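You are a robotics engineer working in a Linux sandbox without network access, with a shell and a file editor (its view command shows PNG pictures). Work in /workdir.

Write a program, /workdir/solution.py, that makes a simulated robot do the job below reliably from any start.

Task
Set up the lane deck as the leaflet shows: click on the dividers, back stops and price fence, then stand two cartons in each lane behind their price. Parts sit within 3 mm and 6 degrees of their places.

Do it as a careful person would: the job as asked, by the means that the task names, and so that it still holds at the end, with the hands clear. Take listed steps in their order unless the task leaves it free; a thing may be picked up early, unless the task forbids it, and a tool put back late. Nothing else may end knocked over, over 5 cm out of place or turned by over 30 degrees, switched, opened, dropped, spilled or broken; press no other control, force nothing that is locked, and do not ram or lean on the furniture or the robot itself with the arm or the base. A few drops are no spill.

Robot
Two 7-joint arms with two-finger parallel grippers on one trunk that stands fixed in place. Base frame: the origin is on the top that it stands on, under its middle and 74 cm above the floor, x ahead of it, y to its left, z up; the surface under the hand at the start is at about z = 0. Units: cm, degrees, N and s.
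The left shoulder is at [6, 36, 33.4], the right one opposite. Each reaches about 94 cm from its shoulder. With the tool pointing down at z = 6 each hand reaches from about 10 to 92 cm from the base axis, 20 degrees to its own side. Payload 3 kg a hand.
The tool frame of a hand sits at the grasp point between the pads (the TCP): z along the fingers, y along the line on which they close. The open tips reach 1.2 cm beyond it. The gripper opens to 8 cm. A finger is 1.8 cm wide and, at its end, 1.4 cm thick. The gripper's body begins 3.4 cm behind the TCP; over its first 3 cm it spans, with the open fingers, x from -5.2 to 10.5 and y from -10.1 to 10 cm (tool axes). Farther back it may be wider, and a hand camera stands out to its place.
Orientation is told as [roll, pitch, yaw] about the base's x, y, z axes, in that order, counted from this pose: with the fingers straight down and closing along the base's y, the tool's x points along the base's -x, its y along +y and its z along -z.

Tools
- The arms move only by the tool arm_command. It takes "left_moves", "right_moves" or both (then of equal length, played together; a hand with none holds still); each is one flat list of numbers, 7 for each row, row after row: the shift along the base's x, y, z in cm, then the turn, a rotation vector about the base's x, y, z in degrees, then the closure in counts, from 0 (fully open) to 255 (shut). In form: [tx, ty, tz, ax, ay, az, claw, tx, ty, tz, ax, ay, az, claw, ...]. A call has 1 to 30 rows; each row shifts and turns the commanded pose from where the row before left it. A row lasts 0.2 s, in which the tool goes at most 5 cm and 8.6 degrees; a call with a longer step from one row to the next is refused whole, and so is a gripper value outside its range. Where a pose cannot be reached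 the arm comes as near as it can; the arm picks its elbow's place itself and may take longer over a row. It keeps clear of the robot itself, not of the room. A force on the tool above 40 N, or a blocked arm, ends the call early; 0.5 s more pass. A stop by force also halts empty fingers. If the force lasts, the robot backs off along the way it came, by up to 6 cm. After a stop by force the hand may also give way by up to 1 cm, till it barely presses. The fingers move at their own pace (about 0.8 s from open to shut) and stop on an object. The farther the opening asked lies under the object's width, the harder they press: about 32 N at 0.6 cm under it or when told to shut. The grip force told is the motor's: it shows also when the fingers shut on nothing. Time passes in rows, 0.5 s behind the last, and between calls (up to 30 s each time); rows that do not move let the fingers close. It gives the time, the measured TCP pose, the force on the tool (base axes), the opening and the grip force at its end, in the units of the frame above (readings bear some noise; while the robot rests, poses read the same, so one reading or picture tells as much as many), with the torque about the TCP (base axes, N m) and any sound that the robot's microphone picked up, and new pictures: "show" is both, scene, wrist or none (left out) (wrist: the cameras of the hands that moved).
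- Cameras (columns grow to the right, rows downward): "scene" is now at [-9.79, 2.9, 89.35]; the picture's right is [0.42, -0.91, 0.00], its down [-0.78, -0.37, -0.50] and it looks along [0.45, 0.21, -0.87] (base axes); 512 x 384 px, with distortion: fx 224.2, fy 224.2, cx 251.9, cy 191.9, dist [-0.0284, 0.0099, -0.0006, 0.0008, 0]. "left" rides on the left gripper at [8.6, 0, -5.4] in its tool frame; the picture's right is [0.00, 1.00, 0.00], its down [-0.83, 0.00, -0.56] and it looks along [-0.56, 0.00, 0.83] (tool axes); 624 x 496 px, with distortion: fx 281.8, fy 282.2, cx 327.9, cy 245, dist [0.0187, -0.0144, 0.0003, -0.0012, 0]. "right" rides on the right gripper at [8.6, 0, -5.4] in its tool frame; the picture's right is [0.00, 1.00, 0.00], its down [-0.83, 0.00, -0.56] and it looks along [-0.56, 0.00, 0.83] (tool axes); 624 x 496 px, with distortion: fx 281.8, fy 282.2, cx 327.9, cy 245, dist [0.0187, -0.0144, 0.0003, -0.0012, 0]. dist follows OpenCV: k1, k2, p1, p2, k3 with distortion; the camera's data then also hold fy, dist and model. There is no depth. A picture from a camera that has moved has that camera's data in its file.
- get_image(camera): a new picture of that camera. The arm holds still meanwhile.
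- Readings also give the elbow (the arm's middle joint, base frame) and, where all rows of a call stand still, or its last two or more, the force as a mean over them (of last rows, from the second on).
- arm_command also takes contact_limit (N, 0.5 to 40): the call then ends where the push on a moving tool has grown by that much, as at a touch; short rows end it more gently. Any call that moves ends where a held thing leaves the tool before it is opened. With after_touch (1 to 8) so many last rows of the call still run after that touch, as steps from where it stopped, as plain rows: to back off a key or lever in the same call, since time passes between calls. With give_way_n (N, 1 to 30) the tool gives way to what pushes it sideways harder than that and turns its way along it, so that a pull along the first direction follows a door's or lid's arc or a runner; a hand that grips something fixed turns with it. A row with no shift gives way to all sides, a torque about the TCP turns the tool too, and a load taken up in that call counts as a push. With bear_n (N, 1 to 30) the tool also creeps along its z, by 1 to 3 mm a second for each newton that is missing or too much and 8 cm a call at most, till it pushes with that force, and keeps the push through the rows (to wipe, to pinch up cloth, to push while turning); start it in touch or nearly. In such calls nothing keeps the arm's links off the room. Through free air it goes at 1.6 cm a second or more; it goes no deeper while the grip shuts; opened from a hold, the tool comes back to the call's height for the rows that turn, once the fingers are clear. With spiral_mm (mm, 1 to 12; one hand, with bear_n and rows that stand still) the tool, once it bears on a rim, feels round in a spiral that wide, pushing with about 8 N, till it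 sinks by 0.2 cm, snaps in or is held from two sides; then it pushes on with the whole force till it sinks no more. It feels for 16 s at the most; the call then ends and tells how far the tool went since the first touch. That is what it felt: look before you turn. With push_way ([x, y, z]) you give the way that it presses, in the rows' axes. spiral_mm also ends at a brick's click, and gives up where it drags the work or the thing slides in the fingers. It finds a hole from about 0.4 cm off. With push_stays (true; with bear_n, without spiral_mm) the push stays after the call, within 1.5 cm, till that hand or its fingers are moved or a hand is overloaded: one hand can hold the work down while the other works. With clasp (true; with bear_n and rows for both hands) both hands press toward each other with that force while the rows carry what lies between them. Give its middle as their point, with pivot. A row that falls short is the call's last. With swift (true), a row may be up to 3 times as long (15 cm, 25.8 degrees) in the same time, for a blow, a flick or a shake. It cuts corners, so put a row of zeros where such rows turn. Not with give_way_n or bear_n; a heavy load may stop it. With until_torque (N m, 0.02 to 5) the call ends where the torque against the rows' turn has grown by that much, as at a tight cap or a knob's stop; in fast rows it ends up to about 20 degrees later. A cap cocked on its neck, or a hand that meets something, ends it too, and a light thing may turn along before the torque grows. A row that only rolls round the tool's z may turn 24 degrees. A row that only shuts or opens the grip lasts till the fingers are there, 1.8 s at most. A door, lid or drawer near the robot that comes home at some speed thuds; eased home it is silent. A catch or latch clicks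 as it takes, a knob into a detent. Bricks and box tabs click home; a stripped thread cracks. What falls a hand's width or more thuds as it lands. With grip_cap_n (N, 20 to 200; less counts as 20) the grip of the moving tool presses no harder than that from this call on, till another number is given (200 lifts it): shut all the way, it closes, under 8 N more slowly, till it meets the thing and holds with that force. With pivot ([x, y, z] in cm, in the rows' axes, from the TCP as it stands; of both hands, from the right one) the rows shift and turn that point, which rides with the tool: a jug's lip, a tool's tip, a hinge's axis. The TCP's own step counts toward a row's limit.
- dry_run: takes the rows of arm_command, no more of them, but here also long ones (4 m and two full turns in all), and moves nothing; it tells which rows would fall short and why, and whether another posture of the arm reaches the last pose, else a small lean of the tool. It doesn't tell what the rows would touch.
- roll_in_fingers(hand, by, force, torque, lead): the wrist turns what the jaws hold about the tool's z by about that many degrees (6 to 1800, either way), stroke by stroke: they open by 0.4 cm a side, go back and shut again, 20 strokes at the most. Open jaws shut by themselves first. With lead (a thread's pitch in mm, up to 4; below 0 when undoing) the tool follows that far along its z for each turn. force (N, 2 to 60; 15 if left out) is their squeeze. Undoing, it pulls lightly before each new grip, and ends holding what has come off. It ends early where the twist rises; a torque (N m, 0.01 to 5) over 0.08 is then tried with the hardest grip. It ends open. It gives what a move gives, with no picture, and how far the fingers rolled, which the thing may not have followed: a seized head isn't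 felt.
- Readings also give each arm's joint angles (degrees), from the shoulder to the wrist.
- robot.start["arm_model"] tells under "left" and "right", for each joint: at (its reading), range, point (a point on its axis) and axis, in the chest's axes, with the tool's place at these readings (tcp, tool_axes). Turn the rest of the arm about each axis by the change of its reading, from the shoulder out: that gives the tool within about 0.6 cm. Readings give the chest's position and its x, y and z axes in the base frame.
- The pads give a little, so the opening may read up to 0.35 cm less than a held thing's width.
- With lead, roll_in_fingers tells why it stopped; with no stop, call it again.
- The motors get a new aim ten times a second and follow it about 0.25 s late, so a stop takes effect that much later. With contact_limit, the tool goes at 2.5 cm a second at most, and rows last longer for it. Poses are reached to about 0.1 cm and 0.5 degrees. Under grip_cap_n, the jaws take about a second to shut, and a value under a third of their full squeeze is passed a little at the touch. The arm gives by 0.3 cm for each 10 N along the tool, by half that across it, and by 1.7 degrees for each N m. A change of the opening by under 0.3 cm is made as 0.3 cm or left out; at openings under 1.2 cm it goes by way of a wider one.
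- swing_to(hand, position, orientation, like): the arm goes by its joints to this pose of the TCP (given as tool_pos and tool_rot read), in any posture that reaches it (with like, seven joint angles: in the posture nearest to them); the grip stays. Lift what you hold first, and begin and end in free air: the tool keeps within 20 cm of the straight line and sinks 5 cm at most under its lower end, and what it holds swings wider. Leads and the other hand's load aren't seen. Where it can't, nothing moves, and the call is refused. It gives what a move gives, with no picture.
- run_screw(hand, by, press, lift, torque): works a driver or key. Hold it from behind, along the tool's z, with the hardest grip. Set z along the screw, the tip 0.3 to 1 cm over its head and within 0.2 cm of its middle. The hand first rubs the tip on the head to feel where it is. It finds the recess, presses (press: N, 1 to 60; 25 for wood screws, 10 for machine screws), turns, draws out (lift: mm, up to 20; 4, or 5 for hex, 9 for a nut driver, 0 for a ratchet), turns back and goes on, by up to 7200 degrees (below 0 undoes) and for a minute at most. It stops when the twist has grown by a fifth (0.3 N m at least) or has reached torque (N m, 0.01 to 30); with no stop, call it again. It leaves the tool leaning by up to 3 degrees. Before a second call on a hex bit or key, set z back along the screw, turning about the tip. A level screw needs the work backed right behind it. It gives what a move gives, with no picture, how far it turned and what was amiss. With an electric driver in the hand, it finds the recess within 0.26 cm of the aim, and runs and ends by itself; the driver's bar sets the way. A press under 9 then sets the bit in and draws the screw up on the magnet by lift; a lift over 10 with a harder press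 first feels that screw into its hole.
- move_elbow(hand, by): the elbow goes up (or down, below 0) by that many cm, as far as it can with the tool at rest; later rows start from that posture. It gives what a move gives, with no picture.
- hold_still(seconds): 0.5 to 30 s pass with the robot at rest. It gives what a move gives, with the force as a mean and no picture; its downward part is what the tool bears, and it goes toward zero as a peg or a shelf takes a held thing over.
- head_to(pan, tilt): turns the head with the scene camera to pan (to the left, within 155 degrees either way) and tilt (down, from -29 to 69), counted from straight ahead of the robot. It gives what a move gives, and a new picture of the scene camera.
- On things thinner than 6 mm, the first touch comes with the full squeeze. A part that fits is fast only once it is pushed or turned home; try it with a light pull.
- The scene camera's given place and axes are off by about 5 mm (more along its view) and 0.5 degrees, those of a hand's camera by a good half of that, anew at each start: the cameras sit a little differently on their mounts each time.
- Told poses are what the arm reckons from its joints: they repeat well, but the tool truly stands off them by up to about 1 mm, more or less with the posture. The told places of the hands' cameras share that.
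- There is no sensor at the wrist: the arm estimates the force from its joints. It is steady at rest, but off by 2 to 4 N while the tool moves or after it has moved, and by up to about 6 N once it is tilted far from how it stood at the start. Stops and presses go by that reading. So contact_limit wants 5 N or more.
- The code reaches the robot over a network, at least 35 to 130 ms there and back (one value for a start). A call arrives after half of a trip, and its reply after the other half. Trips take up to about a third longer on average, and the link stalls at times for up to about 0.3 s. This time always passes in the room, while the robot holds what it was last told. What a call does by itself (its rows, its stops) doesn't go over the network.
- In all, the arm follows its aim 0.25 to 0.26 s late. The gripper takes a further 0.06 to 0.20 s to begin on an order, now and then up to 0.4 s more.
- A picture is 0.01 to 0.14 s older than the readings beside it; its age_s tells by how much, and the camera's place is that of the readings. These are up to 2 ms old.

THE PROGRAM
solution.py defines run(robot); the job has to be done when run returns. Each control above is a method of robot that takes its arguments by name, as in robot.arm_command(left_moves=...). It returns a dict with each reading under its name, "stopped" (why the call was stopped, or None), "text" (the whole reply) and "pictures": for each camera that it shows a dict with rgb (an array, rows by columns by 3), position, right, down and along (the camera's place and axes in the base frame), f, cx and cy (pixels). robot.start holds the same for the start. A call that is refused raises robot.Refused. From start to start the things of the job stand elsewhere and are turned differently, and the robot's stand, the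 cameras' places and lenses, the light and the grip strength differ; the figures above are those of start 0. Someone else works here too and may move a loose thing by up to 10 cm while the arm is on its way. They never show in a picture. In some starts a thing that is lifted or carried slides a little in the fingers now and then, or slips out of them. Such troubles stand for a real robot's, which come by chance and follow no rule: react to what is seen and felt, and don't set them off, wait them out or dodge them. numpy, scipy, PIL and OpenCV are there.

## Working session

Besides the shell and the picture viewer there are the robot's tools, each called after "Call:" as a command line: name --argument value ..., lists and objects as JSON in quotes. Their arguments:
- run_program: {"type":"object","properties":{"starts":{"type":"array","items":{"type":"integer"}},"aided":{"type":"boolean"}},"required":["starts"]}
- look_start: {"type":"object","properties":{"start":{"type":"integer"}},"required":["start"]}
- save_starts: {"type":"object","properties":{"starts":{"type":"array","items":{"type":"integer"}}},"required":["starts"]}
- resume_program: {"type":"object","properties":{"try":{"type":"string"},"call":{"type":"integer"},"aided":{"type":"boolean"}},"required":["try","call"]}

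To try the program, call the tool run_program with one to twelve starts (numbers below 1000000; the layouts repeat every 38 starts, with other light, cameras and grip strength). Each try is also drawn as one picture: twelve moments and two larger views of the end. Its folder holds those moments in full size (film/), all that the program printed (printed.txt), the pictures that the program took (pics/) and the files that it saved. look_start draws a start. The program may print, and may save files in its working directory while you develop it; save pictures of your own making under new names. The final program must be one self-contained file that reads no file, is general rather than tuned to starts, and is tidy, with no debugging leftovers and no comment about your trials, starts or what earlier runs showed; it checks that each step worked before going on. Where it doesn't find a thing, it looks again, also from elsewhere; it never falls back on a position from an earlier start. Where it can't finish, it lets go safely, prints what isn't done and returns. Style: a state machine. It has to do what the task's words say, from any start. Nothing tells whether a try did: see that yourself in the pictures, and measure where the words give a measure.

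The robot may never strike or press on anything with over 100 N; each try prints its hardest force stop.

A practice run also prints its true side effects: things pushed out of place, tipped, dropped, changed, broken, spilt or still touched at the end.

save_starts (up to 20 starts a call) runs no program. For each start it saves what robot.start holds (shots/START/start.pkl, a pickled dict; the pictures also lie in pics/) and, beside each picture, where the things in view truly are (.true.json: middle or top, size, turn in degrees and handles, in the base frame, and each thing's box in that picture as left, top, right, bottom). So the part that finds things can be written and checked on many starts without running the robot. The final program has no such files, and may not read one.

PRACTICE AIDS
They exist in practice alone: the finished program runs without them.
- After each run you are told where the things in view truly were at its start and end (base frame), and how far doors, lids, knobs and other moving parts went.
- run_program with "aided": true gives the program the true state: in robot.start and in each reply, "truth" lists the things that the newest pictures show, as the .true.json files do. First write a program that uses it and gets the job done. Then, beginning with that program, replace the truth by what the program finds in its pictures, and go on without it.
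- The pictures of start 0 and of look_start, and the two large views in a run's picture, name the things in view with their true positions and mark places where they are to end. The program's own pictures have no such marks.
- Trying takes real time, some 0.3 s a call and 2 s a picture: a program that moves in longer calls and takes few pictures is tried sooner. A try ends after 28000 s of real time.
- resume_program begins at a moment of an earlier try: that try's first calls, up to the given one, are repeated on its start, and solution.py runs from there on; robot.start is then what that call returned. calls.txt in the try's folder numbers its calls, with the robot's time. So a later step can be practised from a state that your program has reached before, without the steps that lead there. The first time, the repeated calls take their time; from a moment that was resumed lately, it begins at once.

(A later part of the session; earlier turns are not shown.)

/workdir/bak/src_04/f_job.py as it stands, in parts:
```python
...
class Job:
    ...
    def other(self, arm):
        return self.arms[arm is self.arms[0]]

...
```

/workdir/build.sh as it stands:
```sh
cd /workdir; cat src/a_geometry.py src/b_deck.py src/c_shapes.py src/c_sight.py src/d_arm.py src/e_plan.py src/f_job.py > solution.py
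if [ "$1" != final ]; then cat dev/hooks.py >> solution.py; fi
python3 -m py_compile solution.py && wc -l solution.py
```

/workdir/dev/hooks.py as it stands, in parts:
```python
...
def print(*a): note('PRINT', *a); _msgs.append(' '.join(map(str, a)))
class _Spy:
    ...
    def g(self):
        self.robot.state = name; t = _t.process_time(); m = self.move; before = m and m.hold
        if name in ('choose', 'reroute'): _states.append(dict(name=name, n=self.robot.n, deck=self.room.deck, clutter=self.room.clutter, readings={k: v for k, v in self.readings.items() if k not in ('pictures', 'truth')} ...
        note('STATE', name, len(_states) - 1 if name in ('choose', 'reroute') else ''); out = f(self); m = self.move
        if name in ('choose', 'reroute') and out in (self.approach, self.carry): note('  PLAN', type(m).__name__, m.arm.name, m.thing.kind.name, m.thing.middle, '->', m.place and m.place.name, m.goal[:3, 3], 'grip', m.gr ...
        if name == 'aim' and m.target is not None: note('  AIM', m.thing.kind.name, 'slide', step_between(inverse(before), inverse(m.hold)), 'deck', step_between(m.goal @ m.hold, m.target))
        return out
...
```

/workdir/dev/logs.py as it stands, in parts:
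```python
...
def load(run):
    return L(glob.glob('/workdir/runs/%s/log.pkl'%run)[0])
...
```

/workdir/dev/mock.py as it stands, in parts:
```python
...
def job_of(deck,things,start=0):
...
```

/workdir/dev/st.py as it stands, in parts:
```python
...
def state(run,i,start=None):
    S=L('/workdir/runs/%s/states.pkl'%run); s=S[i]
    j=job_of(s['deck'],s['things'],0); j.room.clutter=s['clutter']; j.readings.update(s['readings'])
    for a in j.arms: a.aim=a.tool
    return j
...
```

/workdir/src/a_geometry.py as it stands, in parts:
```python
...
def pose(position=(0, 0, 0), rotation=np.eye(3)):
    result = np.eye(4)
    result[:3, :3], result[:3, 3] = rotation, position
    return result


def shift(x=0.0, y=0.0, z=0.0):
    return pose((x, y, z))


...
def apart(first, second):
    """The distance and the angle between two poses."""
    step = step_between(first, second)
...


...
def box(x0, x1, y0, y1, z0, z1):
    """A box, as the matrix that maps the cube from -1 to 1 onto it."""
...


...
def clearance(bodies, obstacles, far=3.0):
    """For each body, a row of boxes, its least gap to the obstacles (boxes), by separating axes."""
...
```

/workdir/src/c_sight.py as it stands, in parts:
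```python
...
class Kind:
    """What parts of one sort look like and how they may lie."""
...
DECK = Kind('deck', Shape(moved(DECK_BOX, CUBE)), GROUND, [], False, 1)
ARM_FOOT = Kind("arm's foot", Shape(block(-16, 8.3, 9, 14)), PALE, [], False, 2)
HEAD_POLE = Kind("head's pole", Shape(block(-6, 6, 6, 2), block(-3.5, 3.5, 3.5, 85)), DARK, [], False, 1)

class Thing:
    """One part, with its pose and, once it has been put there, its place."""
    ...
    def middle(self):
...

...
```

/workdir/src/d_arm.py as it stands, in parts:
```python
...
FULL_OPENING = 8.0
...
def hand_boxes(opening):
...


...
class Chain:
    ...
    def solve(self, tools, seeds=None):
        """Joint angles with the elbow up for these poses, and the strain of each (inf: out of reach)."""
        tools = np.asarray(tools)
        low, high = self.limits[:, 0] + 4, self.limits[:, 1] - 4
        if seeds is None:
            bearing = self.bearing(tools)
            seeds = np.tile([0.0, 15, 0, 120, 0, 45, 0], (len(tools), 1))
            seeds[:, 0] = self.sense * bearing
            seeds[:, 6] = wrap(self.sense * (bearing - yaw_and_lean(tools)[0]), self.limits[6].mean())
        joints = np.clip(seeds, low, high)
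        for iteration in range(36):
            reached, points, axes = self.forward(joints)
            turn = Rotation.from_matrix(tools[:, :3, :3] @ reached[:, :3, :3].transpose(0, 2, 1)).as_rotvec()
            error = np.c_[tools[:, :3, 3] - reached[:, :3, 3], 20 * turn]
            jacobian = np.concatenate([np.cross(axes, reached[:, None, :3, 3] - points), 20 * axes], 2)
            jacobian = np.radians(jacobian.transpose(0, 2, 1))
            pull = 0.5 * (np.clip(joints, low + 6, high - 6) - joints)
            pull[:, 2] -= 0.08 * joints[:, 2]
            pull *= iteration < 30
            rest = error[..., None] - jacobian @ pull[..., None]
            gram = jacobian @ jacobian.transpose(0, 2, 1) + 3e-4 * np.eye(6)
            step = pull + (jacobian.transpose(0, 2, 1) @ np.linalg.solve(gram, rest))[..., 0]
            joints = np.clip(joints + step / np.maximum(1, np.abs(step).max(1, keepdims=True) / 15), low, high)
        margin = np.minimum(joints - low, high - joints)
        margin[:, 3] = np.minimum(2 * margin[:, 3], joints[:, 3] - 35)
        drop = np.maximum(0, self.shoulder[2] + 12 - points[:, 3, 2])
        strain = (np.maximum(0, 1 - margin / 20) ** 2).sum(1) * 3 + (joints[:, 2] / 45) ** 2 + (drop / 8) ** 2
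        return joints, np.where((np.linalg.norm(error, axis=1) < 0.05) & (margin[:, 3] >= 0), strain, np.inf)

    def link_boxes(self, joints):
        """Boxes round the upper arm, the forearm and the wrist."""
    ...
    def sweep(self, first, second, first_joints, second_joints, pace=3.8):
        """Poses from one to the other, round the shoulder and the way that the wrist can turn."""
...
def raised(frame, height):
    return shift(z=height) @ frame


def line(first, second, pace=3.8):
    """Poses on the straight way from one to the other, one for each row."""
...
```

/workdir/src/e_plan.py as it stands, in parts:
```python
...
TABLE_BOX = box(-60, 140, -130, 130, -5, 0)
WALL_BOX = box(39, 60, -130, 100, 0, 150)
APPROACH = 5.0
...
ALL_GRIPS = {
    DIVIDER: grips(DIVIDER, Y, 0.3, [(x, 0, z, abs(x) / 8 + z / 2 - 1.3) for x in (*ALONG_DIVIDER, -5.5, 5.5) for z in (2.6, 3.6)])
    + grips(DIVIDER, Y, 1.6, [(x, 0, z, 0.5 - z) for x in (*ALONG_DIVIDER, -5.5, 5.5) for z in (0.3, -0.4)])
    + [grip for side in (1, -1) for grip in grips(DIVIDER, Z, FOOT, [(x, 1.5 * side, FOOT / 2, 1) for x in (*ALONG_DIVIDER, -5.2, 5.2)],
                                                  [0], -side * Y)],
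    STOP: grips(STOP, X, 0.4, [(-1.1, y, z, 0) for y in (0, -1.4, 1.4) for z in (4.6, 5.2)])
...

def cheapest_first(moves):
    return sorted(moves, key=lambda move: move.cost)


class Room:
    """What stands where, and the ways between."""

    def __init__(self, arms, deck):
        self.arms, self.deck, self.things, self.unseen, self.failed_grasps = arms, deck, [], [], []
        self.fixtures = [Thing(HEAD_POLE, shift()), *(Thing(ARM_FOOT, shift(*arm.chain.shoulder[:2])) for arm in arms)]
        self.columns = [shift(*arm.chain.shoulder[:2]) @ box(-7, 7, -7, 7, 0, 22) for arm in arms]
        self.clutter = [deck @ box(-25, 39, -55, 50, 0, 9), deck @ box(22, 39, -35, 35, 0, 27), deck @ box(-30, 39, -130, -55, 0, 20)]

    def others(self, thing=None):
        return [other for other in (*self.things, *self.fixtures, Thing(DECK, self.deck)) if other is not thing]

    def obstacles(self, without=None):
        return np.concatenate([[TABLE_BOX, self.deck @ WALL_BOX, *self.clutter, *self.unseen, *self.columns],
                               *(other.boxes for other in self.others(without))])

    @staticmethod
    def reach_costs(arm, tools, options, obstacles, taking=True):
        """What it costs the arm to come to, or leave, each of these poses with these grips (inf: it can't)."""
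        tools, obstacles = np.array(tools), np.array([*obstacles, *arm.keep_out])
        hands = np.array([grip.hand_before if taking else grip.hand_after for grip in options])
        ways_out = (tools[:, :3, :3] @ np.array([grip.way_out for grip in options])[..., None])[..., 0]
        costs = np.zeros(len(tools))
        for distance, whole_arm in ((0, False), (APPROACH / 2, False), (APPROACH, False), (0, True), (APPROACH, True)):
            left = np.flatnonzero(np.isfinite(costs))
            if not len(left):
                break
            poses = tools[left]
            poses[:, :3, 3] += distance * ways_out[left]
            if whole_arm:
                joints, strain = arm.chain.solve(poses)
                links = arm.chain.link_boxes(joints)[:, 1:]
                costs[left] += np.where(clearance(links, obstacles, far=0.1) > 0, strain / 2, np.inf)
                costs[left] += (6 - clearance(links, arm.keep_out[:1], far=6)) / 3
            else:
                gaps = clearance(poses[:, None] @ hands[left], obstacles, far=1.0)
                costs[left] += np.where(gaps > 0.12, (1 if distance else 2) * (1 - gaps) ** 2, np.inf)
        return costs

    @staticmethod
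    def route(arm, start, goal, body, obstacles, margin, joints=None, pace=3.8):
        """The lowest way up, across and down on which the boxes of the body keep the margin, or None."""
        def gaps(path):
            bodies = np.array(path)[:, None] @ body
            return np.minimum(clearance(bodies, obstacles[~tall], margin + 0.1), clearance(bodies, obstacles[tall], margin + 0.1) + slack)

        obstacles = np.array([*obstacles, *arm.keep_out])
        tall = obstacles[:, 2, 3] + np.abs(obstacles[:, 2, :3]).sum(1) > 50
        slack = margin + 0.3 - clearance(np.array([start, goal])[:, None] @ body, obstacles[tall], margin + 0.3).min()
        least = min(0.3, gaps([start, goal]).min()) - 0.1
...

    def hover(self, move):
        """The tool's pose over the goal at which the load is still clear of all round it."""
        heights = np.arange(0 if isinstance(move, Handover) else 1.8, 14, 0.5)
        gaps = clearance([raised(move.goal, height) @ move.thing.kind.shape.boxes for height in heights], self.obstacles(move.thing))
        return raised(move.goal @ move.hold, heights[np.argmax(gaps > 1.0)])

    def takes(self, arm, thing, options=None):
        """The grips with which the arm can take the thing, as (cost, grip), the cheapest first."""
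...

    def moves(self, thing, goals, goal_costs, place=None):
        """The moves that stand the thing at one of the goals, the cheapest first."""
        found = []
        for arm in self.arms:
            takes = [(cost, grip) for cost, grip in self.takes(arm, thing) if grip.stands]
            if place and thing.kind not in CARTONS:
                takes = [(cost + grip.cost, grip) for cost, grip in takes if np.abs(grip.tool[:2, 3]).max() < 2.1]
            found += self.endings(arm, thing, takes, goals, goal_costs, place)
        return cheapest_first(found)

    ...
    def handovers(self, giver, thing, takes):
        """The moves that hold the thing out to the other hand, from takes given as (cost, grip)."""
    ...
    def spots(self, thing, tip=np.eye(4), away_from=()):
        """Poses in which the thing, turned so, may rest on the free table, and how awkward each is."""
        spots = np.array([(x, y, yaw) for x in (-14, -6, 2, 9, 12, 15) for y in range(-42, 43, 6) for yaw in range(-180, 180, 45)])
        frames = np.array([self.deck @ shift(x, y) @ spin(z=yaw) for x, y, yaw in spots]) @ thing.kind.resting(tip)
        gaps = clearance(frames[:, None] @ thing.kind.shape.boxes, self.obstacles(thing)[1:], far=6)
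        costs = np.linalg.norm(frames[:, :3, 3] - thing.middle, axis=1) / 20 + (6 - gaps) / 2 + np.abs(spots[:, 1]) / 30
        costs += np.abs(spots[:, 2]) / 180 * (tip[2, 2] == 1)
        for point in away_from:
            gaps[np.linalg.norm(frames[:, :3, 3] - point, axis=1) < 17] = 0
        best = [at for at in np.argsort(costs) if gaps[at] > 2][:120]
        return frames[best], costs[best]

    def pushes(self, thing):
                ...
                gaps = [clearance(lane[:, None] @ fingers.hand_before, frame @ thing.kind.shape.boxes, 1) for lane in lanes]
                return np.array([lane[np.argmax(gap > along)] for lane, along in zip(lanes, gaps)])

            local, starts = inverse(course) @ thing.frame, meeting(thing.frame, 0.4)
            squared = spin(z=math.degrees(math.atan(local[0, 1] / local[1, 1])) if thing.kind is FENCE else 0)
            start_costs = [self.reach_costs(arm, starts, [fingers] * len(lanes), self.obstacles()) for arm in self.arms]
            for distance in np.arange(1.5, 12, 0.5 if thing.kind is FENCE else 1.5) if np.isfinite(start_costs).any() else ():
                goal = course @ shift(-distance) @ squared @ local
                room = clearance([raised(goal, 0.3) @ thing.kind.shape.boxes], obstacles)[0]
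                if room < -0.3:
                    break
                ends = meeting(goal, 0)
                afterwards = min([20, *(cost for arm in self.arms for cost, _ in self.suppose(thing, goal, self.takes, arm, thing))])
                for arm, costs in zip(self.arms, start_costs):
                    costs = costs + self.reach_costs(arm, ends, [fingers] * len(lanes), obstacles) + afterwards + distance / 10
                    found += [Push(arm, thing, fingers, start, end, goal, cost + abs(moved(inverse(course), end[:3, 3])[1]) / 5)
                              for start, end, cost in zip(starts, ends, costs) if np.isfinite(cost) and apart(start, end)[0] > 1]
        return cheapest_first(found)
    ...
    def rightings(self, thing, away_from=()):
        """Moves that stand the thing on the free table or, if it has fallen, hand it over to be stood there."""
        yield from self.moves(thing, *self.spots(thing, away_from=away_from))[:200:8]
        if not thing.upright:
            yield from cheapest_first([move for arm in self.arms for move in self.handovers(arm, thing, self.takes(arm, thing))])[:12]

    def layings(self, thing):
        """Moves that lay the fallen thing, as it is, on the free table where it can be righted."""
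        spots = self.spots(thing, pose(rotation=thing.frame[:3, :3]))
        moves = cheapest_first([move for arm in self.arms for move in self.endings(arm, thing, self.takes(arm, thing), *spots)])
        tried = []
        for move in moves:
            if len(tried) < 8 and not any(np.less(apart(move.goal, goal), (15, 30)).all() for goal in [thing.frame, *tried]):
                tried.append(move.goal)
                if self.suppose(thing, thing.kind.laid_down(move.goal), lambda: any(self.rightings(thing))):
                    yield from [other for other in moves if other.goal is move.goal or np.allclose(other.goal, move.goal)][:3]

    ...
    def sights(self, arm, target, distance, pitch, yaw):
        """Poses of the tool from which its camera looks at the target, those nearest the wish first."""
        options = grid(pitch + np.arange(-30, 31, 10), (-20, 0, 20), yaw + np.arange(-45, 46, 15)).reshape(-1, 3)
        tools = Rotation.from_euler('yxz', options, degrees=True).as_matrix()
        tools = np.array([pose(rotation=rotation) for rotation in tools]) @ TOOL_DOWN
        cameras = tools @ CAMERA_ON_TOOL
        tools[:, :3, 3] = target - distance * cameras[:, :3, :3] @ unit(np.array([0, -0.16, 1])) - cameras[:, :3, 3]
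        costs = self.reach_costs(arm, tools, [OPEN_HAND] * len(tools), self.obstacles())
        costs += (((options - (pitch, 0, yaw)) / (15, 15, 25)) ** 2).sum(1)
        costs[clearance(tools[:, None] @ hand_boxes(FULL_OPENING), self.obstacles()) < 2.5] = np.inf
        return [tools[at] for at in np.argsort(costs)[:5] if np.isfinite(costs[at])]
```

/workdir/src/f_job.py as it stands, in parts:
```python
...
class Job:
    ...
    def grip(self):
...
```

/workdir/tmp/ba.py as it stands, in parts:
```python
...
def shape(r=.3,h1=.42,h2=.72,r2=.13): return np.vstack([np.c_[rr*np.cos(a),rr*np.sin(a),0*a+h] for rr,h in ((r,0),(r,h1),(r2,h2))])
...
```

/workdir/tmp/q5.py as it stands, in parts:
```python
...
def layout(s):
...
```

```bash
cd /workdir && sed -n 135,330p src/c_sight.py
```

```text
    def boxes(self):
        return self.frame @ self.kind.shape.boxes

    @property
    def lowest(self):
        return moved(self.frame, self.kind.shape.corners)[:, 2].min()

    @property
    def upright(self):
        return self.frame[2, 2] > 0.9995

    def is_at(self, frame, distance, angle):
        return any(np.less(apart(twin, frame), (distance, angle)).all() for twin in self.kind.twins(self.frame))

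    def overlaps(self, others, share=0.04):
        """Whether more than this share of the thing would lie inside one of the others."""
        inner = moved(self.frame, self.kind.shape.faces[:, 0] - 0.12 * self.kind.shape.faces[:, 1])
        return any((other.kind.shape.depth(moved(inverse(other.frame), inner)) > 0).mean() > share for other in others
                   if np.linalg.norm(self.middle - other.middle) < self.kind.shape.radius + other.kind.shape.radius)


def in_sight(view, points, things):
    """Which of the points the view shows, hidden by neither the hand nor the things."""
    seen = sample(view.free, view.project(points)) > 0.9
    rays = points - view.eye
    for thing in things:
        offset = thing.middle - view.eye
        near = seen & (np.linalg.norm(np.cross(unit(rays), offset), axis=1) < thing.kind.shape.radius)
        if near.any():
            seen[near] = thing.kind.shape.hit(thing.frame, view.eye, rays[near]) > 0.998
    return seen


def visible_edges(thing, view, others):
    """Points on the thing's edges that the view shows, the normals there, and which border on another colour."""
    edges = thing.kind.shape.edges @ thing.frame[:3, :3].T
    edges[:, 0] += thing.frame[:3, 3]
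    facing = ((view.eye - edges[:, :1]) * edges[:, 2:]).sum(-1) > 0
    keep = facing.any(1)
    keep[keep] = in_sight(view, edges[keep, 0], [thing, *others])
    points, along, first, second = edges[keep].transpose(1, 0, 2)
    pixels = view.project(points)
    normals = unit(view.project(points + 0.05 * along) - pixels)[:, ::-1] * (1, -1)
    normals *= np.where(((view.project(points + 0.05 * (first + second)) - pixels) * normals).sum(1) < 0, -1, 1)[:, None]
    outline = np.isinf(thing.kind.shape.hit(thing.frame, view.eye, view.rays(pixels + 1.2 * normals))) & ~facing[keep].all(1)
    alike = [other for other in others if other.kind.colour == thing.kind.colour]
    outline[outline] = in_sight(view, view.eye + 200 * view.rays(pixels + 4 * normals)[outline], alike)
    return points - thing.kind.rounding * (first + second), normals, outline


def match_edges(thing, view, others, reach, fine):
    """Looks across each edge for the change of colour class or, if fine, of colour."""
    points, normals, outline = visible_edges(thing, view, others)
    if not fine:
        points, normals = points[outline], normals[outline]
    pixels = view.project(points)
    span = max(2.0, reach * view.focal[0] / np.linalg.norm(thing.middle - view.eye))
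    offsets = np.arange(-math.ceil(span) - 2, math.ceil(span) + 2.1, 0.5)
    across = pixels[:, None] + offsets[:, None] * normals[:, None]
    if fine:
        sideways = 1.2 * normals[:, None, ::-1] * (1, -1)
        tones = sum(sample(view.tones, across + side * sideways) for side in (-1, 0, 1)) / 3
        change = np.linalg.norm(tones[:, 2:] - tones[:, :-2], axis=-1) / 0.05
    else:
        own = view.colours(across) @ thing.kind.own
        change = (own[:, :-2] - own[:, 2:]) / 0.2
    change *= sample(view.free, across[:, 1:-1]) > 0.9
    before, peak, after = change[:, :-2], change[:, 1:-1], change[:, 2:]
    offsets = offsets[2:-2]
    liked = np.sqrt(np.maximum(peak, 0)) * ((peak > before) & (peak >= after)) * np.exp(-(offsets / span) ** 2)
    at = np.arange(len(points)), liked.argmax(1)
    exact = offsets[at[1]] + 0.25 * (after - before)[at] / np.maximum((2 * peak - before - after)[at], 1e-6)
    weights = ramp(peak[at], 0.3, 1.5) * (liked[at] > 0)
    return points, normals, np.clip(exact, -span - 1, span + 1), weights, span


def align(things, views, others, spread, basis, stages):
    """The move that brings the things' edges onto those in the views; spread is its freedom in the basis' axes."""
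    step, offset = np.zeros(6), np.eye(4)
    for reach, fine in stages if views else ():
        fitted, rows = [Thing(thing.kind, offset @ thing.frame) for thing in things], []
        for view, thing in itertools.product(views, fitted):
            rest = others + [other for other in fitted if other is not thing]
            points, normals, misses, weights, span = match_edges(thing, view, rest, reach, fine)
            local = moved(inverse(basis), points)
            slopes = [((view.project(moved(basis @ nudge(small), local)) - view.project(points)) * normals).sum(1) * 100
                      for small in np.eye(6) / 100]
            rows.append((np.transpose(slopes), misses, weights, np.full(len(misses), 0.6 if fine else span / 3)))
        slopes, misses, weights, scales = map(np.concatenate, zip(*rows))
        change = np.zeros(6)
        for loosened in (3, 2, 1, 1):
            trust = weights / (1 + ((misses - slopes @ change) / scales / loosened) ** 2) / (3 * scales) ** 2
            change = np.linalg.solve(slopes.T * trust @ slopes + np.diag(spread ** -2),
                                     slopes.T * trust @ misses - step / spread ** 2)
        step += change
        offset = basis @ nudge(step) @ inverse(basis)
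    return offset


def refine(thing, views, others, spread=ON_TABLE, basis=None, stages=COARSE + FINE):
    """The thing moved so that its edges fall on those in the views."""
    basis = shift(*thing.middle) if basis is None else basis
    return Thing(thing.kind, align([thing], views, others, spread, basis, stages) @ thing.frame)


def agreement(thing, views, others):
    """How well the views bear the thing out (1 at best), and how much of it they show (1: a whole view)."""
    kind, total, shown = thing.kind, 0.0, 0.0
    points, normals = moved(thing.frame, kind.shape.faces[:, 0]), kind.shape.faces[:, 1] @ thing.frame[:3, :3].T
    for view in views:
        area = (unit(view.eye - points) * normals).sum(1)
        seen = area > 0
        seen[seen] = in_sight(view, points[seen], [thing, *others])
        if seen.sum() < 10:
            continue
        classes = view.colours(view.project(points[seen]))
        colour = classes[np.arange(len(classes)), kind.paint[seen]] + classes[:, PALE] * (0.6 if kind.colour != PALE and kind.colour != DARK else 0)
        inside = np.average(np.minimum(colour, 1) - classes[:, GROUND], weights=area[seen])
        rim, outward, outline = visible_edges(thing, view, others)
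        pixels, outward = view.project(rim[outline]), 2 * outward[outline]
        drop = (view.colours(pixels - outward) - view.colours(pixels + outward)) @ kind.own
        share = area[seen].sum() / area[area > 0].sum()
        total += share * (inside + (ramp(drop, 0.1, 0.5).mean() if len(drop) else 0)) / 2
        shown += share
    return total / max(shown, 1e-6), shown


def likeness(thing, views, others):
    """The agreement, plus the share of the thing's edges that lie on edges in the views (2 at best)."""
    matches = [match_edges(thing, view, others, 0, True) for view in views]
    hits = np.concatenate([[0], *(weights * np.exp(-offsets ** 2) for _, _, offsets, weights, _ in matches)])
    return agreement(thing, views, others)[0] + hits.mean()


def best_views(thing, views, count=5):
    """The nearest views that have the thing in them."""
    corners = moved(thing.frame, thing.kind.shape.corners)
    worth = [sample(view.free, view.project(corners)).mean() ** 2 / np.linalg.norm(view.eye - thing.middle) for view in views]
    return [views[at] for at in np.argsort(worth)[::-1][:count] if worth[at] > 0]


def relocate(thing, views, others):
    """The thing where the views bear it out best, at or a little beside its pose, and how well they do."""
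    best, worth = thing, -np.inf
    for aside, ahead in ((0, 0), (0, 1.2), (0, -1.2), (1.2, 0), (-1.2, 0), (0, 2.4), (0, -2.4), (2.4, 0), (-2.4, 0)):
        way = unit(thing.frame[:3, np.abs(thing.frame[2, :3]).argmin()] * (1, 1, 0))
        seen = refine(Thing(thing.kind, shift(*ahead * way + aside * np.cross(Z, way)) @ thing.frame), views, others)
        score = agreement(seen, views, others)[0]
        if score > worth + 0.04:
            best, worth = seen, score
        if worth > 0.88:
            break
    return best, worth


def stands_at(thing, frame, views, others):
    """Whether the views show the carton at this pose, and not a little before or behind it."""
    fits = [refine(Thing(thing.kind, frame @ shift(ahead)), views, others, stages=COARSE[1:] + FINE) for ahead in (0, 0.45, -0.45)]
    scores = [likeness(fit, views, others) for fit in fits]
    return max(scores) > 0.9 and fits[np.argmax(scores)].is_at(frame, 0.36, 5)


def render(view, things):
    """For each pixel, the depth at which it meets one of the things, and the colours that it may then have."""
    depth, expected = np.full(view.free.shape, 999, np.float32), np.zeros((*view.free.shape, 8), np.float32)
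    for thing in things:
        outline = np.zeros_like(depth)
        view.fill(outline, moved(thing.frame, thing.kind.shape.corners), 1)
        rows, columns = np.nonzero(outline)
        hits = thing.kind.shape.hit(thing.frame, view.eye, view.rays(np.c_[columns, rows]))
        nearer = hits < depth[rows, columns]
        depth[rows[nearer], columns[nearer]], expected[rows[nearer], columns[nearer]] = hits[nearer], thing.kind.shows
    expected[..., GROUND] = 1
    return cv2.erode(depth, np.ones((3, 3))), cv2.dilate(expected, np.ones((5, 5)))


class Volume:
    """For each cell over a piece of the table, the colours that the views give it: new ones, and those of what is behind."""

    CELL, HEIGHT = 0.4, 12

    def __init__(self, views, deck, low, high, known):
        self.frame = deck @ shift(*low, self.CELL / 2)
        counts = np.int32(np.r_[np.subtract(high, low), self.HEIGHT] / self.CELL)
        self.new, self.behind = np.zeros((2, *counts, 8), np.uint16)
        for view in views:
            depth, expected = render(view, known)
            maps = [np.uint8(view.classes * view.free[..., None] * share) for share in (1 - expected, expected)]
            for layer in range(counts[2]):
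                cells = moved(self.frame, grid(*map(np.arange, counts[:2]), [layer])[:, :, 0] * self.CELL)
                pixels = view.project(cells)
                pixels[(cells - view.eye) @ view.frame[:3, 2] > sample(depth, pixels)] = -9
                for total, colours in zip((self.new, self.behind), maps):
                    total[:, :, layer] += sample(colours, pixels)

    def filled(self, kind, colours):
```

```bash
cd /workdir && cat src/a_geometry.py; cat dev/mock.py; cat tmp/exp5.py | head -80
```

```text
"""Sets up the lane deck: dividers, back stops and price fence, then the rear and the front cartons.

Lengths are in cm, angles in degrees and poses are 4 x 4 matrices. The deck's frame has its origin on
the table under the middle of the studs, x from the fence to the back stops and y to the left.
"""
import itertools
import math
import re

import cv2
import numpy as np
from scipy.optimize import least_squares
from scipy.spatial import ConvexHull
from scipy.spatial.transform import Rotation


# ---------------------------------------------------------------------------------------- geometry

X, Y, Z = np.eye(3)


def pose(position=(0, 0, 0), rotation=np.eye(3)):
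    result = np.eye(4)
    result[:3, :3], result[:3, 3] = rotation, position
    return result


def shift(x=0.0, y=0.0, z=0.0):
    return pose((x, y, z))


def spin(x=0.0, y=0.0, z=0.0):
    """The turn by a rotation vector."""
    return pose(rotation=Rotation.from_rotvec((x, y, z), degrees=True).as_matrix())


def nudge(step):
    """The pose given by a shift and a rotation vector."""
    return shift(*step[:3]) @ spin(*step[3:])


def step_between(first, second):
    """The shift and the rotation vector from one pose to another, in their parent's axes."""
    turn = Rotation.from_matrix(second[:3, :3] @ first[:3, :3].T).as_rotvec(degrees=True)
    return np.r_[second[:3, 3] - first[:3, 3], turn]


def apart(first, second):
    """The distance and the angle between two poses."""
    step = step_between(first, second)
    return np.linalg.norm(step[:3]), np.linalg.norm(step[3:])


def inverse(frame):
    return np.linalg.inv(frame)


def moved(frame, points):
    return np.asarray(points, float) @ frame[:3, :3].T + frame[:3, 3]


def unit(vectors):
    return vectors / np.maximum(np.linalg.norm(vectors, axis=-1, keepdims=True), 1e-9)


def wrap(angle, middle=0.0):
    return (angle - middle + 180) % 360 - 180 + middle


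def box(x0, x1, y0, y1, z0, z1):
    """A box, as the matrix that maps the cube from -1 to 1 onto it."""
    low, high = np.array([x0, y0, z0], float), np.array([x1, y1, z1], float)
    return pose((low + high) / 2, np.diag(np.abs(high - low) / 2))


CUBE = np.array(list(itertools.product((-1.0, 1.0), repeat=3)))


def clearance(bodies, obstacles, far=3.0):
    """For each body, a row of boxes, its least gap to the obstacles (boxes), by separating axes."""
    bodies = np.asarray(bodies)
    obstacles = np.broadcast_to(obstacles, (len(bodies),) + np.shape(obstacles)[-3:])
    reach = [np.abs(boxes[..., :3, :3]).sum(-1) for boxes in (bodies, obstacles)]
    offset = np.abs(bodies[:, :, None, :3, 3] - obstacles[:, None, :, :3, 3])
    body, i, j = np.nonzero((offset - reach[0][:, :, None] - reach[1][:, None]).max(-1) < far)
    first, second = bodies[body, i, :3], obstacles[body, j, :3]
    a, b = (unit(boxes[..., :3].transpose(0, 2, 1)) for boxes in (first, second))
    axes = np.concatenate([a, b, unit(np.cross(a[:, :, None], b[:, None]).reshape(-1, 9, 3))], axis=1)
    gaps = np.abs(axes @ (first - second)[..., 3:])[..., 0]
    gaps -= np.abs(axes @ first[..., :3]).sum(-1) + np.abs(axes @ second[..., :3]).sum(-1)
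    gaps[np.linalg.norm(axes, axis=-1) < 0.5] = -np.inf
    least = np.full(len(bodies), float(far))
    np.minimum.at(least, body, gaps.max(axis=1))
    return least
from dev.common import *
load_src(globals(),['a_geometry','b_deck','c_shapes','c_sight','d_arm','e_plan','f_job'])
KK={k.name:k for k in [*KINDS,LEAFLET,DECK,ARM_FOOT,HEAD_POLE]}
class Mock:
    class Refused(Exception): pass
    def __init__(s,start=0):
        s.start=L('/workdir/shots/%d/start.pkl'%start); s.rows=0
    def put(s,arm,tool,seed=None):
        q=arm.chain.solve([tool],seed)[0][0]; n=arm.name
        return {n+'_tool_pos':tool[:3,3].tolist(),n+'_tool_rot':Rotation.from_matrix((tool@TOOL_DOWN)[:3,:3]).as_euler('xyz',degrees=True).tolist(),n+'_joint angles':q.tolist(),'stopped':None,'text':''}
    def arm_command(s,**kw):
        arm=s.job.arms['right_moves' in kw]; rows=np.reshape(kw[arm.name+'_moves'],(-1,7)); t=arm.aim
        for r in rows: t=pose(t[:3,3]+r[:3],(spin(*r[3:6])@t)[:3,:3])
        s.rows+=len(rows)
        return {**s.put(arm,t),arm.name+'_gripper_width':8*(1-rows[-1,6]/255)}
    def dry_run(s,**kw): return {'text':'every row is in reach'}
    def swing_to(s,**kw): return {}
def job_of(deck,things,start=0):
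    r=Mock(start); j=Job(r); r.job=j; j.room=Room(j.arms,deck); j.steps=leaflet_steps(deck); P={p.name:p for s in j.steps for p in s}
    for n,f,pl in things:
        t=Thing(KK[n],f); t.place=P.get(pl)
        if t.kind in KINDS: j.room.things.append(t)
        elif t.kind is LEAFLET: j.room.fixtures.append(t)
    j.room.clutter=[deck@box(-30,39,-130,-52,0,20)]
    for a in j.arms: j.readings.update(r.put(a,a.rest)); a.aim=a.tool
    return j

def run(robot):
    import pickle
    job = Job(robot); job.clear_view(); room = job.room = Room(job.arms, shift(200, 0)); room.clutter = []
    k = CARTONS[1]; _, depth, height = LANES[1]
    G = (top_grips(k, Y, CARTON_WIDTH, [(0, 0, height - 1.3, 0)], 90) + top_grips(k, X, depth, [(0, 0, height - 1.3, 0)], 90))
    out = []
    for a in job.arms[::-1]:
        a.follow(a.chain.sweep(a.tool, a.ready, a.joints, a.chain.solve([a.ready])[0][0])); a.untwist()
        for x, y, yaw in ((9.3, -19.8, -6), (13.7, -23.1, 27), (16.3, -26.2, -6), (13.4, -22.7, 5), (15.2, -23.6, 24), (20.7, -36.5, 35)):
            F = shift(x, y) @ spin(z=yaw)
            for g in G:
                T = F @ g.tool
                if T[:2, 2] @ (np.array([x, y]) - (6, -36)) > 0.1: continue
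                if a.name == 'left' and abs(T[2, 2]) < 0.6: continue
                up = raised(T, 12)
                path = a.chain.sweep(a.tool, up, a.joints, a.chain.solve([up])[0][0])
                path = [path[i] for i in np.unique(np.linspace(0, len(path) - 1, 20).round().astype(int))] + line(up, T, 2.0) + [T] * 2
                a.set_opening(g.before)
                try: text = robot.dry_run(**{a.name + '_moves': a.rows(path)})['text']
                except robot.Refused as e: text = 'REFUSED %s' % e
                out.append((a.name, (x, y, yaw), g.width, T, len(path), text))
        a.set_opening(8); a.follow(a.chain.sweep(a.tool, a.rest, a.joints, a.chain.solve([a.rest])[0][0])); a.untwist()
    pickle.dump(out, open('exp.pkl', 'wb')); print(len(out))
```

```bash
cd /workdir && cat > tmp/q11.py <<'E'
from dev.st import *
j=state('023_start18',22)
for a in j.arms: print(a.chain.limits.tolist(), a.chain.shoulder)
import pickle,glob
f=glob.glob('runs/024*/exp.pkl'); print(f)
out=pickle.load(open(f[0],'rb'))
for name,at,w,T,n,text in out:
    if 'every row is in reach' in text:
        a=j.arms[name=='right']; q,s=a.chain.solve([T]); print(name,at,w,T[:3,2],T[:3,0],q[0].round(),s.round(1))
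E
python3 tmp/q11.py 2>&1 | cut -c1-170 | head -90
```

```text
[[-164.0, 164.0], [-99.0, 99.0], [-164.0, 164.0], [6.0, 174.0], [-164.0, 164.0], [-33.0, 179.0], [-209.0, 119.0]] [ 6.01 36.01 33.4 ]
[[-164.0, 164.0], [-99.0, 99.0], [-164.0, 164.0], [6.0, 174.0], [-164.0, 164.0], [-33.0, 179.0], [-209.0, 119.0]] [  6.03 -35.99  33.4 ]
['runs/024_start18/exp.pkl']
right (9.3, -19.8, -6) 3.2 [-0.09 -0.86 -0.5 ] [-0.05 -0.5   0.87] [ 81.  16.  -0. 156.  -3.  68.  -0.] [0.]
right (9.3, -19.8, -6) 3.2 [-0.07 -0.7  -0.71] [ 0.07  0.7  -0.71] [  81.    5.   -0.  166.   -3.   53. -181.] [1.2]
right (9.3, -19.8, -6) 3.2 [-0.07 -0.7  -0.71] [-0.07 -0.7   0.71] [ 81.   5.  -0. 166.  -3.  53.  -1.] [1.2]
right (9.3, -19.8, -6) 3.2 [-0.05 -0.5  -0.87] [-0.09 -0.86  0.5 ] [ 80.  -7.  -0. 170.  -3.  40.  -1.] [inf]
right (13.7, -23.1, 27) 5.5 [-0.63 -0.32 -0.71] [-0.63 -0.32  0.71] [ 46.   3.   1. 170.  18.  51.   3.] [inf]
right (13.7, -23.1, 27) 5.5 [-0.63 -0.32 -0.71] [ 0.63  0.32 -0.71] [  46.    3.    1.  170.   18.   51. -177.] [inf]
right (13.7, -23.1, 27) 5.5 [-0.77 -0.39 -0.5 ] [-0.45 -0.23  0.87] [ 42.  14.   1. 161.  15.  65.   2.] [0.]
right (13.4, -22.7, 5) 3.2 [ 0.08 -0.86 -0.5 ] [ 0.04 -0.5   0.87] [ 79.  14.  -1. 161. -16.  65.  -2.] [0.]
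right (13.4, -22.7, 5) 3.2 [ 0.06 -0.7  -0.71] [-0.06  0.7  -0.71] [  75.    3.   -1.  170.  -19.   51. -183.] [inf]
right (13.4, -22.7, 5) 3.2 [ 0.06 -0.7  -0.71] [ 0.06 -0.7   0.71] [ 75.   3.  -1. 170. -19.  51.  -3.] [inf]
right (15.2, -23.6, 24) 5.5 [-0.65 -0.29 -0.71] [-0.65 -0.29  0.71] [ 41.   3.   1. 170.  16.  52.   3.] [2.8]
right (15.2, -23.6, 24) 5.5 [-0.65 -0.29 -0.71] [ 0.65  0.29 -0.71] [  41.    3.    1.  170.   16.   52. -177.] [2.8]
right (15.2, -23.6, 24) 5.5 [-0.79 -0.35 -0.5 ] [-0.46 -0.2   0.87] [ 38.  15.   1. 160.  14.  65.   2.] [0.]
right (20.7, -36.5, 35) 5.5 [-0.58 -0.41 -0.71] [-0.58 -0.41  0.71] [ 13.   2.  -1. 170. -20.  51.  -3.] [inf]
right (20.7, -36.5, 35) 5.5 [-0.58 -0.41 -0.71] [ 0.58  0.41 -0.71] [  13.    2.   -1.  170.  -20.   51. -183.] [inf]
right (20.7, -36.5, 35) 5.5 [-0.71 -0.5  -0.5 ] [-0.41 -0.29  0.87] [ 18.  14.  -1. 162. -18.  64.  -2.] [0.1]
left (9.3, -19.8, -6) 3.2 [-0.07 -0.7  -0.71] [ 0.07  0.7  -0.71] [ 63.  39.  21. 142.  -4. -29. -18.] [inf]
left (9.3, -19.8, -6) 3.2 [-0.07 -0.7  -0.71] [-0.07 -0.7   0.71] [  65.   39.   18.  142.   -6.  -29. -196.] [inf]
left (9.3, -19.8, -6) 3.2 [-0.05 -0.5  -0.87] [ 0.09  0.86 -0.5 ] [ 70.  31.  16. 139.   2. -19. -17.] [0.9]
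left (9.3, -19.8, -6) 3.2 [-0.05 -0.5  -0.87] [-0.09 -0.86  0.5 ] [  71.   31.   14.  139.   -1.  -19. -194.] [1.4]
left (9.3, -19.8, -6) 3.2 [-0.03 -0.26 -0.97] [ 0.1   0.96 -0.26] [ 83.  27.   4. 134.   7.   5. -17.] [0.]
left (9.3, -19.8, -6) 3.2 [ 0.  0. -1.] [0.1  0.99 0.  ] [ 87.  28.   0. 125.   0.  27.  -9.] [0.]
left (13.7, -23.1, 27) 5.5 [-0.45 -0.23 -0.87] [-0.77 -0.39  0.5 ] [ 70.  33.  10. 118.  50.  32.  61.] [0.]
left (13.7, -23.1, 27) 5.5 [-0.45 -0.23 -0.87] [ 0.77  0.39 -0.5 ] [  70.   33.   10.  118.   50.   32. -119.] [0.]
left (13.7, -23.1, 27) 5.5 [-0.63 -0.32 -0.71] [-0.63 -0.32  0.71] [ 64.  35.  11. 116.  66.  43.  44.] [0.1]
left (13.7, -23.1, 27) 5.5 [-0.63 -0.32 -0.71] [ 0.63  0.32 -0.71] [  64.   35.   11.  116.   66.   43. -136.] [0.1]
left (13.4, -22.7, 5) 3.2 [ 0.06 -0.7  -0.71] [-0.06  0.7  -0.71] [ 78.  39.   5. 136.  -1. -29.  -4.] [inf]
left (13.4, -22.7, 5) 3.2 [ 0.06 -0.7  -0.71] [ 0.06 -0.7   0.71] [  78.   39.    5.  136.   -1.  -29. -184.] [inf]
left (13.4, -22.7, 5) 3.2 [ 0.04 -0.5  -0.87] [-0.08  0.86 -0.5 ] [ 79.  33.   3. 133.   1. -16.  -4.] [0.4]
left (13.4, -22.7, 5) 3.2 [ 0.04 -0.5  -0.87] [ 0.08 -0.86  0.5 ] [  79.   33.    3.  133.    1.  -16. -184.] [0.4]
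left (13.4, -22.7, 5) 3.2 [ 0.02 -0.26 -0.97] [-0.08  0.96 -0.26] [ 82.  30.   1. 127.   2.   7.  -4.] [0.]
left (15.2, -23.6, 24) 5.5 [-0.46 -0.2  -0.87] [-0.79 -0.35  0.5 ] [ 69.  34.   9. 115.  47.  35.  60.] [0.]
left (15.2, -23.6, 24) 5.5 [-0.46 -0.2  -0.87] [ 0.79  0.35 -0.5 ] [  69.   34.    9.  115.   46.   35. -120.] [0.]
left (15.2, -23.6, 24) 5.5 [-0.65 -0.29 -0.71] [-0.65 -0.29  0.71] [ 63.  37.  10. 113.  61.  46.  45.] [0.]
left (15.2, -23.6, 24) 5.5 [-0.65 -0.29 -0.71] [ 0.65  0.29 -0.71] [  63.   37.   10.  113.   61.   46. -135.] [0.]
left (20.7, -36.5, 35) 5.5 [-0.41 -0.29 -0.87] [ 0.71  0.5  -0.5 ] [ 69.  51.   8.  84.  36.  41. -99.] [0.]
left (20.7, -36.5, 35) 5.5 [-0.58 -0.41 -0.71] [ 0.58  0.41 -0.71] [  64.   53.   11.   84.   54.   45. -116.] [0.1]
```

```bash
cd /workdir && cat > tmp/e1.py <<'E'
from dev.sub import *
sub(S,'''HEAD_POLE = Kind(''','''ARM_FOOT.shape.boxes = np.array([box(-15.5, 4.5, -9.5, 9.5, 0, 4), box(-15, 7.2, -5.5, 5.5, 0, 14),
                                 box(-15, 5, -7.5, 7.5, 0, 14), box(-6, 6, -6, 6, 0, 70)])
HEAD_POLE = Kind(''')
sub(A,'''        low, high = self.limits[:, 0] + 4, self.limits[:, 1] - 4
''','''        low, high = self.limits[:, 0] + 4, self.limits[:, 1] - (4, 4, 4, 2, 4, 4, 4)
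''')
between(A,'''    @property
    def keep_out(self):''','''    @property
    def drift(self):''','''    @property
    def keep_out(self):
        """The room that the other arm takes up while it waits in a handover."""
        return list(self.partner.boxes()) if self.partner.waiting else []

''')
between(P,'''        self.fixtures = [Thing(HEAD_POLE''','''        self.clutter = [deck @ box(-25''','''        self.trunk = [Thing(HEAD_POLE, shift()), *(Thing(ARM_FOOT, shift(*arm.chain.shoulder[:2])) for arm in arms)]
        self.trunk_boxes, self.fixtures = np.concatenate([part.boxes for part in self.trunk]), []
''')
between(P,'''    def others(self, thing=None):''','''    def hover(self, move):''','''    def others(self, thing=None):
        return [other for other in (*self.things, *self.fixtures, *self.trunk, Thing(DECK, self.deck)) if other is not thing]

    def obstacles(self, without=None):
        """Boxes round all but the robot, which keeps its links clear of itself; the table comes first."""
        return np.concatenate([[TABLE_BOX, self.deck @ WALL_BOX, *self.clutter, *self.unseen],
                               *(other.boxes for other in self.others(without) if other not in self.trunk)])

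    def reach_costs(self, arm, tools, options, obstacles, taking=True):
        """What it costs the arm to come to, or leave, each of these poses with these grips (inf: it can't)."""
        tools, obstacles = np.array(tools), np.array([*obstacles, *arm.keep_out])
        hands = np.array([grip.hand_before if taking else grip.hand_after for grip in options])
        ways_out = (tools[:, :3, :3] @ np.array([grip.way_out for grip in options])[..., None])[..., 0]
        cramping = [shift(*arm.partner.chain.shoulder[:2]) @ box(-12, 12, -11, 11, 0, 70), *self.trunk[0].boxes]
        costs = np.zeros(len(tools))
        for distance, whole_arm in ((0, False), (APPROACH / 2, False), (APPROACH, False), (0, True), (APPROACH, True)):
            left = np.flatnonzero(np.isfinite(costs))
            if not len(left):
                break
            poses = tools[left]
            poses[:, :3, 3] += distance * ways_out[left]
            if whole_arm:
                joints, strain = arm.chain.solve(poses)
                links = arm.chain.link_boxes(joints)[:, 1:]
                costs[left] += np.where(clearance(links, obstacles, far=0.1) > 0, strain / 2, np.inf)
                costs[left] += (6 - clearance(np.concatenate([links, poses[:, None] @ hands[left]], 1), cramping, far=6)) / 3
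            else:
                gaps = clearance(poses[:, None] @ hands[left], [*obstacles, *self.trunk_boxes], far=1.0)
                costs[left] += np.where(gaps > 0.12, (1 if distance else 2) * (1 - gaps) ** 2, np.inf)
        return costs

    def route(self, arm, start, goal, body, obstacles, margin, joints=None, pace=3.8):
        """The lowest way up, across and down on which the boxes of the body keep the margin, or None."""
        def gaps(path):
            bodies = np.array(path)[:, None] @ body
            return np.minimum(clearance(bodies, boxes[~tall], margin + 0.1), clearance(bodies, boxes[tall], margin + 0.1) + slack)

        obstacles = np.array([*obstacles, *arm.keep_out])
        boxes = np.concatenate([obstacles, self.trunk_boxes])
        tall = boxes[:, 2, 3] + np.abs(boxes[:, 2, :3]).sum(1) > 50
        slack = margin + 0.3 - clearance(np.array([start, goal])[:, None] @ body, boxes[tall], margin + 0.3).min()
        least = min(0.3, gaps([start, goal]).min()) - 0.1
        for floor in np.arange(min(start[2, 3], goal[2, 3]), 50, 1.0):
            ends = [raised(end, max(0, floor - end[2, 3])) for end in (start, goal)]
            if gaps(ends).min() < margin:
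                continue
            first = arm.chain.solve(ends[:1], None if joints is None else joints[None])[0][0]
            across = arm.chain.sweep(*ends, first, arm.chain.solve(ends[1:])[0][0], pace)
            between = [pose((a[:3, 3] + b[:3, 3]) / 2, b[:3, :3]) for a, b in zip([ends[0], *across], across)]
            if gaps(across + between).min() < margin:
                continue
            path = line(start, ends[0], 2.0) + across + line(ends[1], goal, 2.0)
            angles, strain = arm.chain.solve(path)
            if gaps(path).min() > least and np.isfinite(strain).all() and \\
                    clearance(arm.chain.link_boxes(angles)[:, 1:], obstacles, far=0.1).min() > 0:
                return path
        return None

''')
sub(P,'''    def moves(self, thing, goals, goal_costs, place=None):''','''    def moves(self, thing, goals, goal_costs, place=None, options=None):''')
sub(P,'''for cost, grip in self.takes(arm, thing) if grip.stands]''','''for cost, grip in self.takes(arm, thing, options) if grip.stands]''')
sub(P,'''        gaps = clearance(frames[:, None] @ thing.kind.shape.boxes, self.obstacles(thing)[1:], far=6)
''','''        gaps = clearance(frames[:, None] @ thing.kind.shape.boxes, [*self.obstacles(thing)[1:], *self.trunk_boxes], far=6)
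''')
sub(P,'''thing.kind.shape.boxes], obstacles)[0]
                if room''','''thing.kind.shape.boxes], [*obstacles, *self.trunk_boxes])[0]
                if room''')
sub(P,'''hand_boxes(FULL_OPENING), self.obstacles()) < 2.5]''','''hand_boxes(FULL_OPENING), [*self.obstacles(), *self.trunk_boxes]) < 2.5]''')
sub(P,'''def cheapest_first(moves):
    return sorted(moves, key=lambda move: move.cost)
''','''def cheapest_first(moves):
    return sorted(moves, key=lambda move: move.cost)


def varied(moves):
    """The best of the moves, with no more than two for one hand and grip, and those to goals well apart."""
    picked = []
    for move in cheapest_first(moves):
        alike = [other for other in picked if other.arm is move.arm and other.grip is move.grip]
        if len(alike) < 2 and all(np.linalg.norm(other.goal - move.goal) > 8 for other in alike):
            picked.append(move)
    return picked[:24]
''')
between(P,'''        yield from self.moves(thing, *self.spots(thing, away_from=away_from))[:200:8]''','''    def layings(self''','''        spots = self.spots(thing, away_from=away_from)
        yield from varied(self.moves(thing, *spots))
        if thing.upright:
            yield from varied(self.moves(thing, *spots, options=ALL_GRIPS[thing.kind]))
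        else:
            yield from cheapest_first([move for arm in self.arms for move in self.handovers(arm, thing, self.takes(arm, thing))])[:12]

''')
E
python3 tmp/e1.py && sh build.sh && cat > tmp/q5b.py <<'E'
from dev.st import *
from tmp.q5 import layout
for s in range(38):
    th=layout(s); j=job_of(shift(200,0),th,s); r=j.room; r.clutter=[]; all_=list(r.things); rep=[]
    for t in all_:
        if t.middle[0]>25: continue
        r.things=all_
        c=[min([c for c,g in r.takes(a,t)],default=np.inf) for a in j.arms]
        if min(c)>3:
            d=[[c for c,g in r.takes(a,t,ALL_GRIPS[t.kind]) if g.stands] for a in j.arms]
            rep.append('%s %s yaw %.0f: %.1f %.1f side %s'%(t.kind.name[:7],t.middle[:2],np.degrees(np.arctan2(t.frame[1,0],t.frame[0,0])),*c,[(len(x),round(float(min(x,default=np.inf)),1)) for x in d]))
    if rep: print(s,len(th),' | '.join(rep))
E
PYTHONPATH=. python3 tmp/q5b.py
```

```text
2113 solution.pyTraceback (most recent call last):
  File "/workdir/tmp/q5b.py", line 1, in <module>
    from dev.st import *
  File "/workdir/dev/st.py", line 1, in <module>
    from dev.mock import *
  File "/workdir/dev/mock.py", line 2, in <module>
    load_src(globals(),['a_geometry','b_deck','c_shapes','c_sight','d_arm','e_plan','f_job'])
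    ~~~~~~~~^^^^^^^^^^^^^^^^^^^^^^^^^^^^^^^^^^^^^^^^^^^^^^^^^^^^^^^^^^^^^^^^^^^^^^^^^^^^^^^^^
  File "/workdir/dev/common.py", line 3, in load_src
    for f in parts: exec(compile(open('/workdir/src/%s.py'%f).read(),f,'exec'),g)
                    ~~~~^^^^^^^^^^^^^^^^^^^^^^^^^^^^^^^^^^^^^^^^^^^^^^^^^^^^^^^^^
  File "a_geometry", line 10, in <module>
    return {n+'_tool_pos':tool[:3,3].tolist(),n+'_tool_rot':Rotation.from_matrix((tool@TOOL_DOWN)[:3,:3]).as_euler('xyz',degrees=True).tolist(),n+'_joint angles':q.tolist(),'stopped':None,'text':''}
    ^^
ModuleNotFoundError: No module named 'cv2'
```

```bash
cd /workdir && echo $PYTHONPATH && python3 tmp/q5b.py
```

```text
1 16 air fre [ 24.4 -26.4] yaw -8: 6.4 5.1 side [(35, 3.6), (6, 1.0)]
2 16 air fre [ 20.4 -27.4] yaw 4: 6.4 3.3 side [(31, 2.5), (13, 0.0)] | divider [24.6 39.1] yaw -7: 3.5 6.6 side [(20, 1.1), (51, 5.6)]
3 16 air fre [ 16.3 -26.2] yaw -6: 7.4 inf side [(26, 5.9), (6, 0.0)]
4 16 air fre [ 14.8 -19.8] yaw -18: 6.0 3.8 side [(36, 4.6), (14, 0.4)] | air fre [ 21.5 -33.3] yaw 32: 7.4 3.8 side [(22, 4.0), (5, 0.7)] | divider [20.7 24.2] yaw -9: 3.7 6.0 side [(8, 1.3), (49, 3.4)]
6 16 air fre [ 19.2 -18.9] yaw -21: 4.4 3.3 side [(74, 1.7), (16, 0.0)]
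7 16 air fre [ 16.3 -24.1] yaw -39: 7.7 4.4 side [(16, 3.2), (7, 0.0)]
10 16 moth ba [ 20.3 -26.1] yaw 172: 6.5 3.6 side [(50, 4.6), (5, 0.6)]
14 16 air fre [ 13.4 -22.7] yaw 5: 6.6 8.4 side [(22, 5.3), (8, 3.9)]
15 16 moth ba [ 20.7 -22.9] yaw 13: 5.1 6.2 side [(32, 2.9), (9, 0.7)]
18 16 air fre [  9.3 -19.8] yaw -6: 7.7 8.5 side [(13, 6.7), (4, 4.9)] | divider [25.  46.1] yaw 2: 3.2 inf side [(15, 1.4), (0, inf)]
20 16 air fre [ 24.6 -23.4] yaw -22: 3.6 3.8 side [(69, 2.7), (10, 0.8)]
21 16 air fre [ 15.2 -22.8] yaw -25: 6.9 4.3 side [(15, 2.6), (6, 0.0)] | divider [24.2 41.2] yaw -7: 5.3 10.8 side [(1, 3.9), (18, 10.6)]
22 16 air fre [ 15.2 -23.6] yaw 24: 7.7 5.0 side [(22, 5.7), (3, 1.3)]
23 16 air fre [ 18.8 -21.3] yaw 30: 4.3 3.6 side [(36, 3.0), (4, 1.3)]
24 16 air fre [ 23.5 -31.4] yaw -33: 7.1 6.3 side [(23, 6.0), (0, inf)] | air fre [ 20.8 -41.9] yaw -8: 11.0 inf side [(5, 11.0), (2, 1.2)] | divider [21.6 26.3] yaw 5: 4.4 4.8 side [(9, 1.4), (62, 3.0)] | divider [14.8 17.6] yaw -5: 4.4 6.1 side [(16, 1.4), (75, 2.6)]
25 15 air fre [ 20.7 -36.5] yaw 35: 7.7 inf side [(20, 4.6), (7, 0.5)] | divider [24.4 36.4] yaw 7: 3.5 5.9 side [(18, 1.2), (49, 4.9)]
26 16 divider [23.7 39.1] yaw -2: 3.8 7.1 side [(14, 1.2), (43, 6.7)]
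27 16 air fre [ 13.4 -13.6] yaw 35: 4.0 3.2 side [(66, 0.9), (10, 0.5)]
29 16 air fre [ 15.3 -15. ] yaw -16: 4.4 4.2 side [(80, 3.1), (19, 1.5)]
30 16 air fre [ 13.7 -23.1] yaw 27: 7.1 inf side [(28, 5.4), (4, 1.9)]
31 16 air fre [ 21.4 -30.5] yaw 35: 7.6 3.2 side [(21, 4.1), (8, 0.4)] | divider [23.9 45.6] yaw -2: 3.3 inf side [(6, 1.9), (0, inf)]
32 16 air fre [ 19.7 -25. ] yaw -23: 6.6 3.9 side [(45, 2.7), (10, 0.0)]
34 16 air fre [ 18.8 -26.1] yaw -34: 7.4 4.4 side [(20, 3.3), (7, 0.0)] | divider [19.3 20.7] yaw 10: 3.9 5.1 side [(14, 0.8), (76, 3.1)]
36 16 air fre [ 16.  -21.6] yaw -17: 6.3 5.1 side [(16, 4.5), (1, 1.6)] | divider [18.3 47.1] yaw 11: 4.5 inf side [(8, 1.4), (0, inf)]
37 16 air fre [ 21.7 -32.9] yaw 20: 7.5 3.3 side [(19, 3.9), (5, 0.4)] | divider [24.6 26.1] yaw 0: 3.1 3.2 side [(20, 1.1), (69, 1.7)]
```

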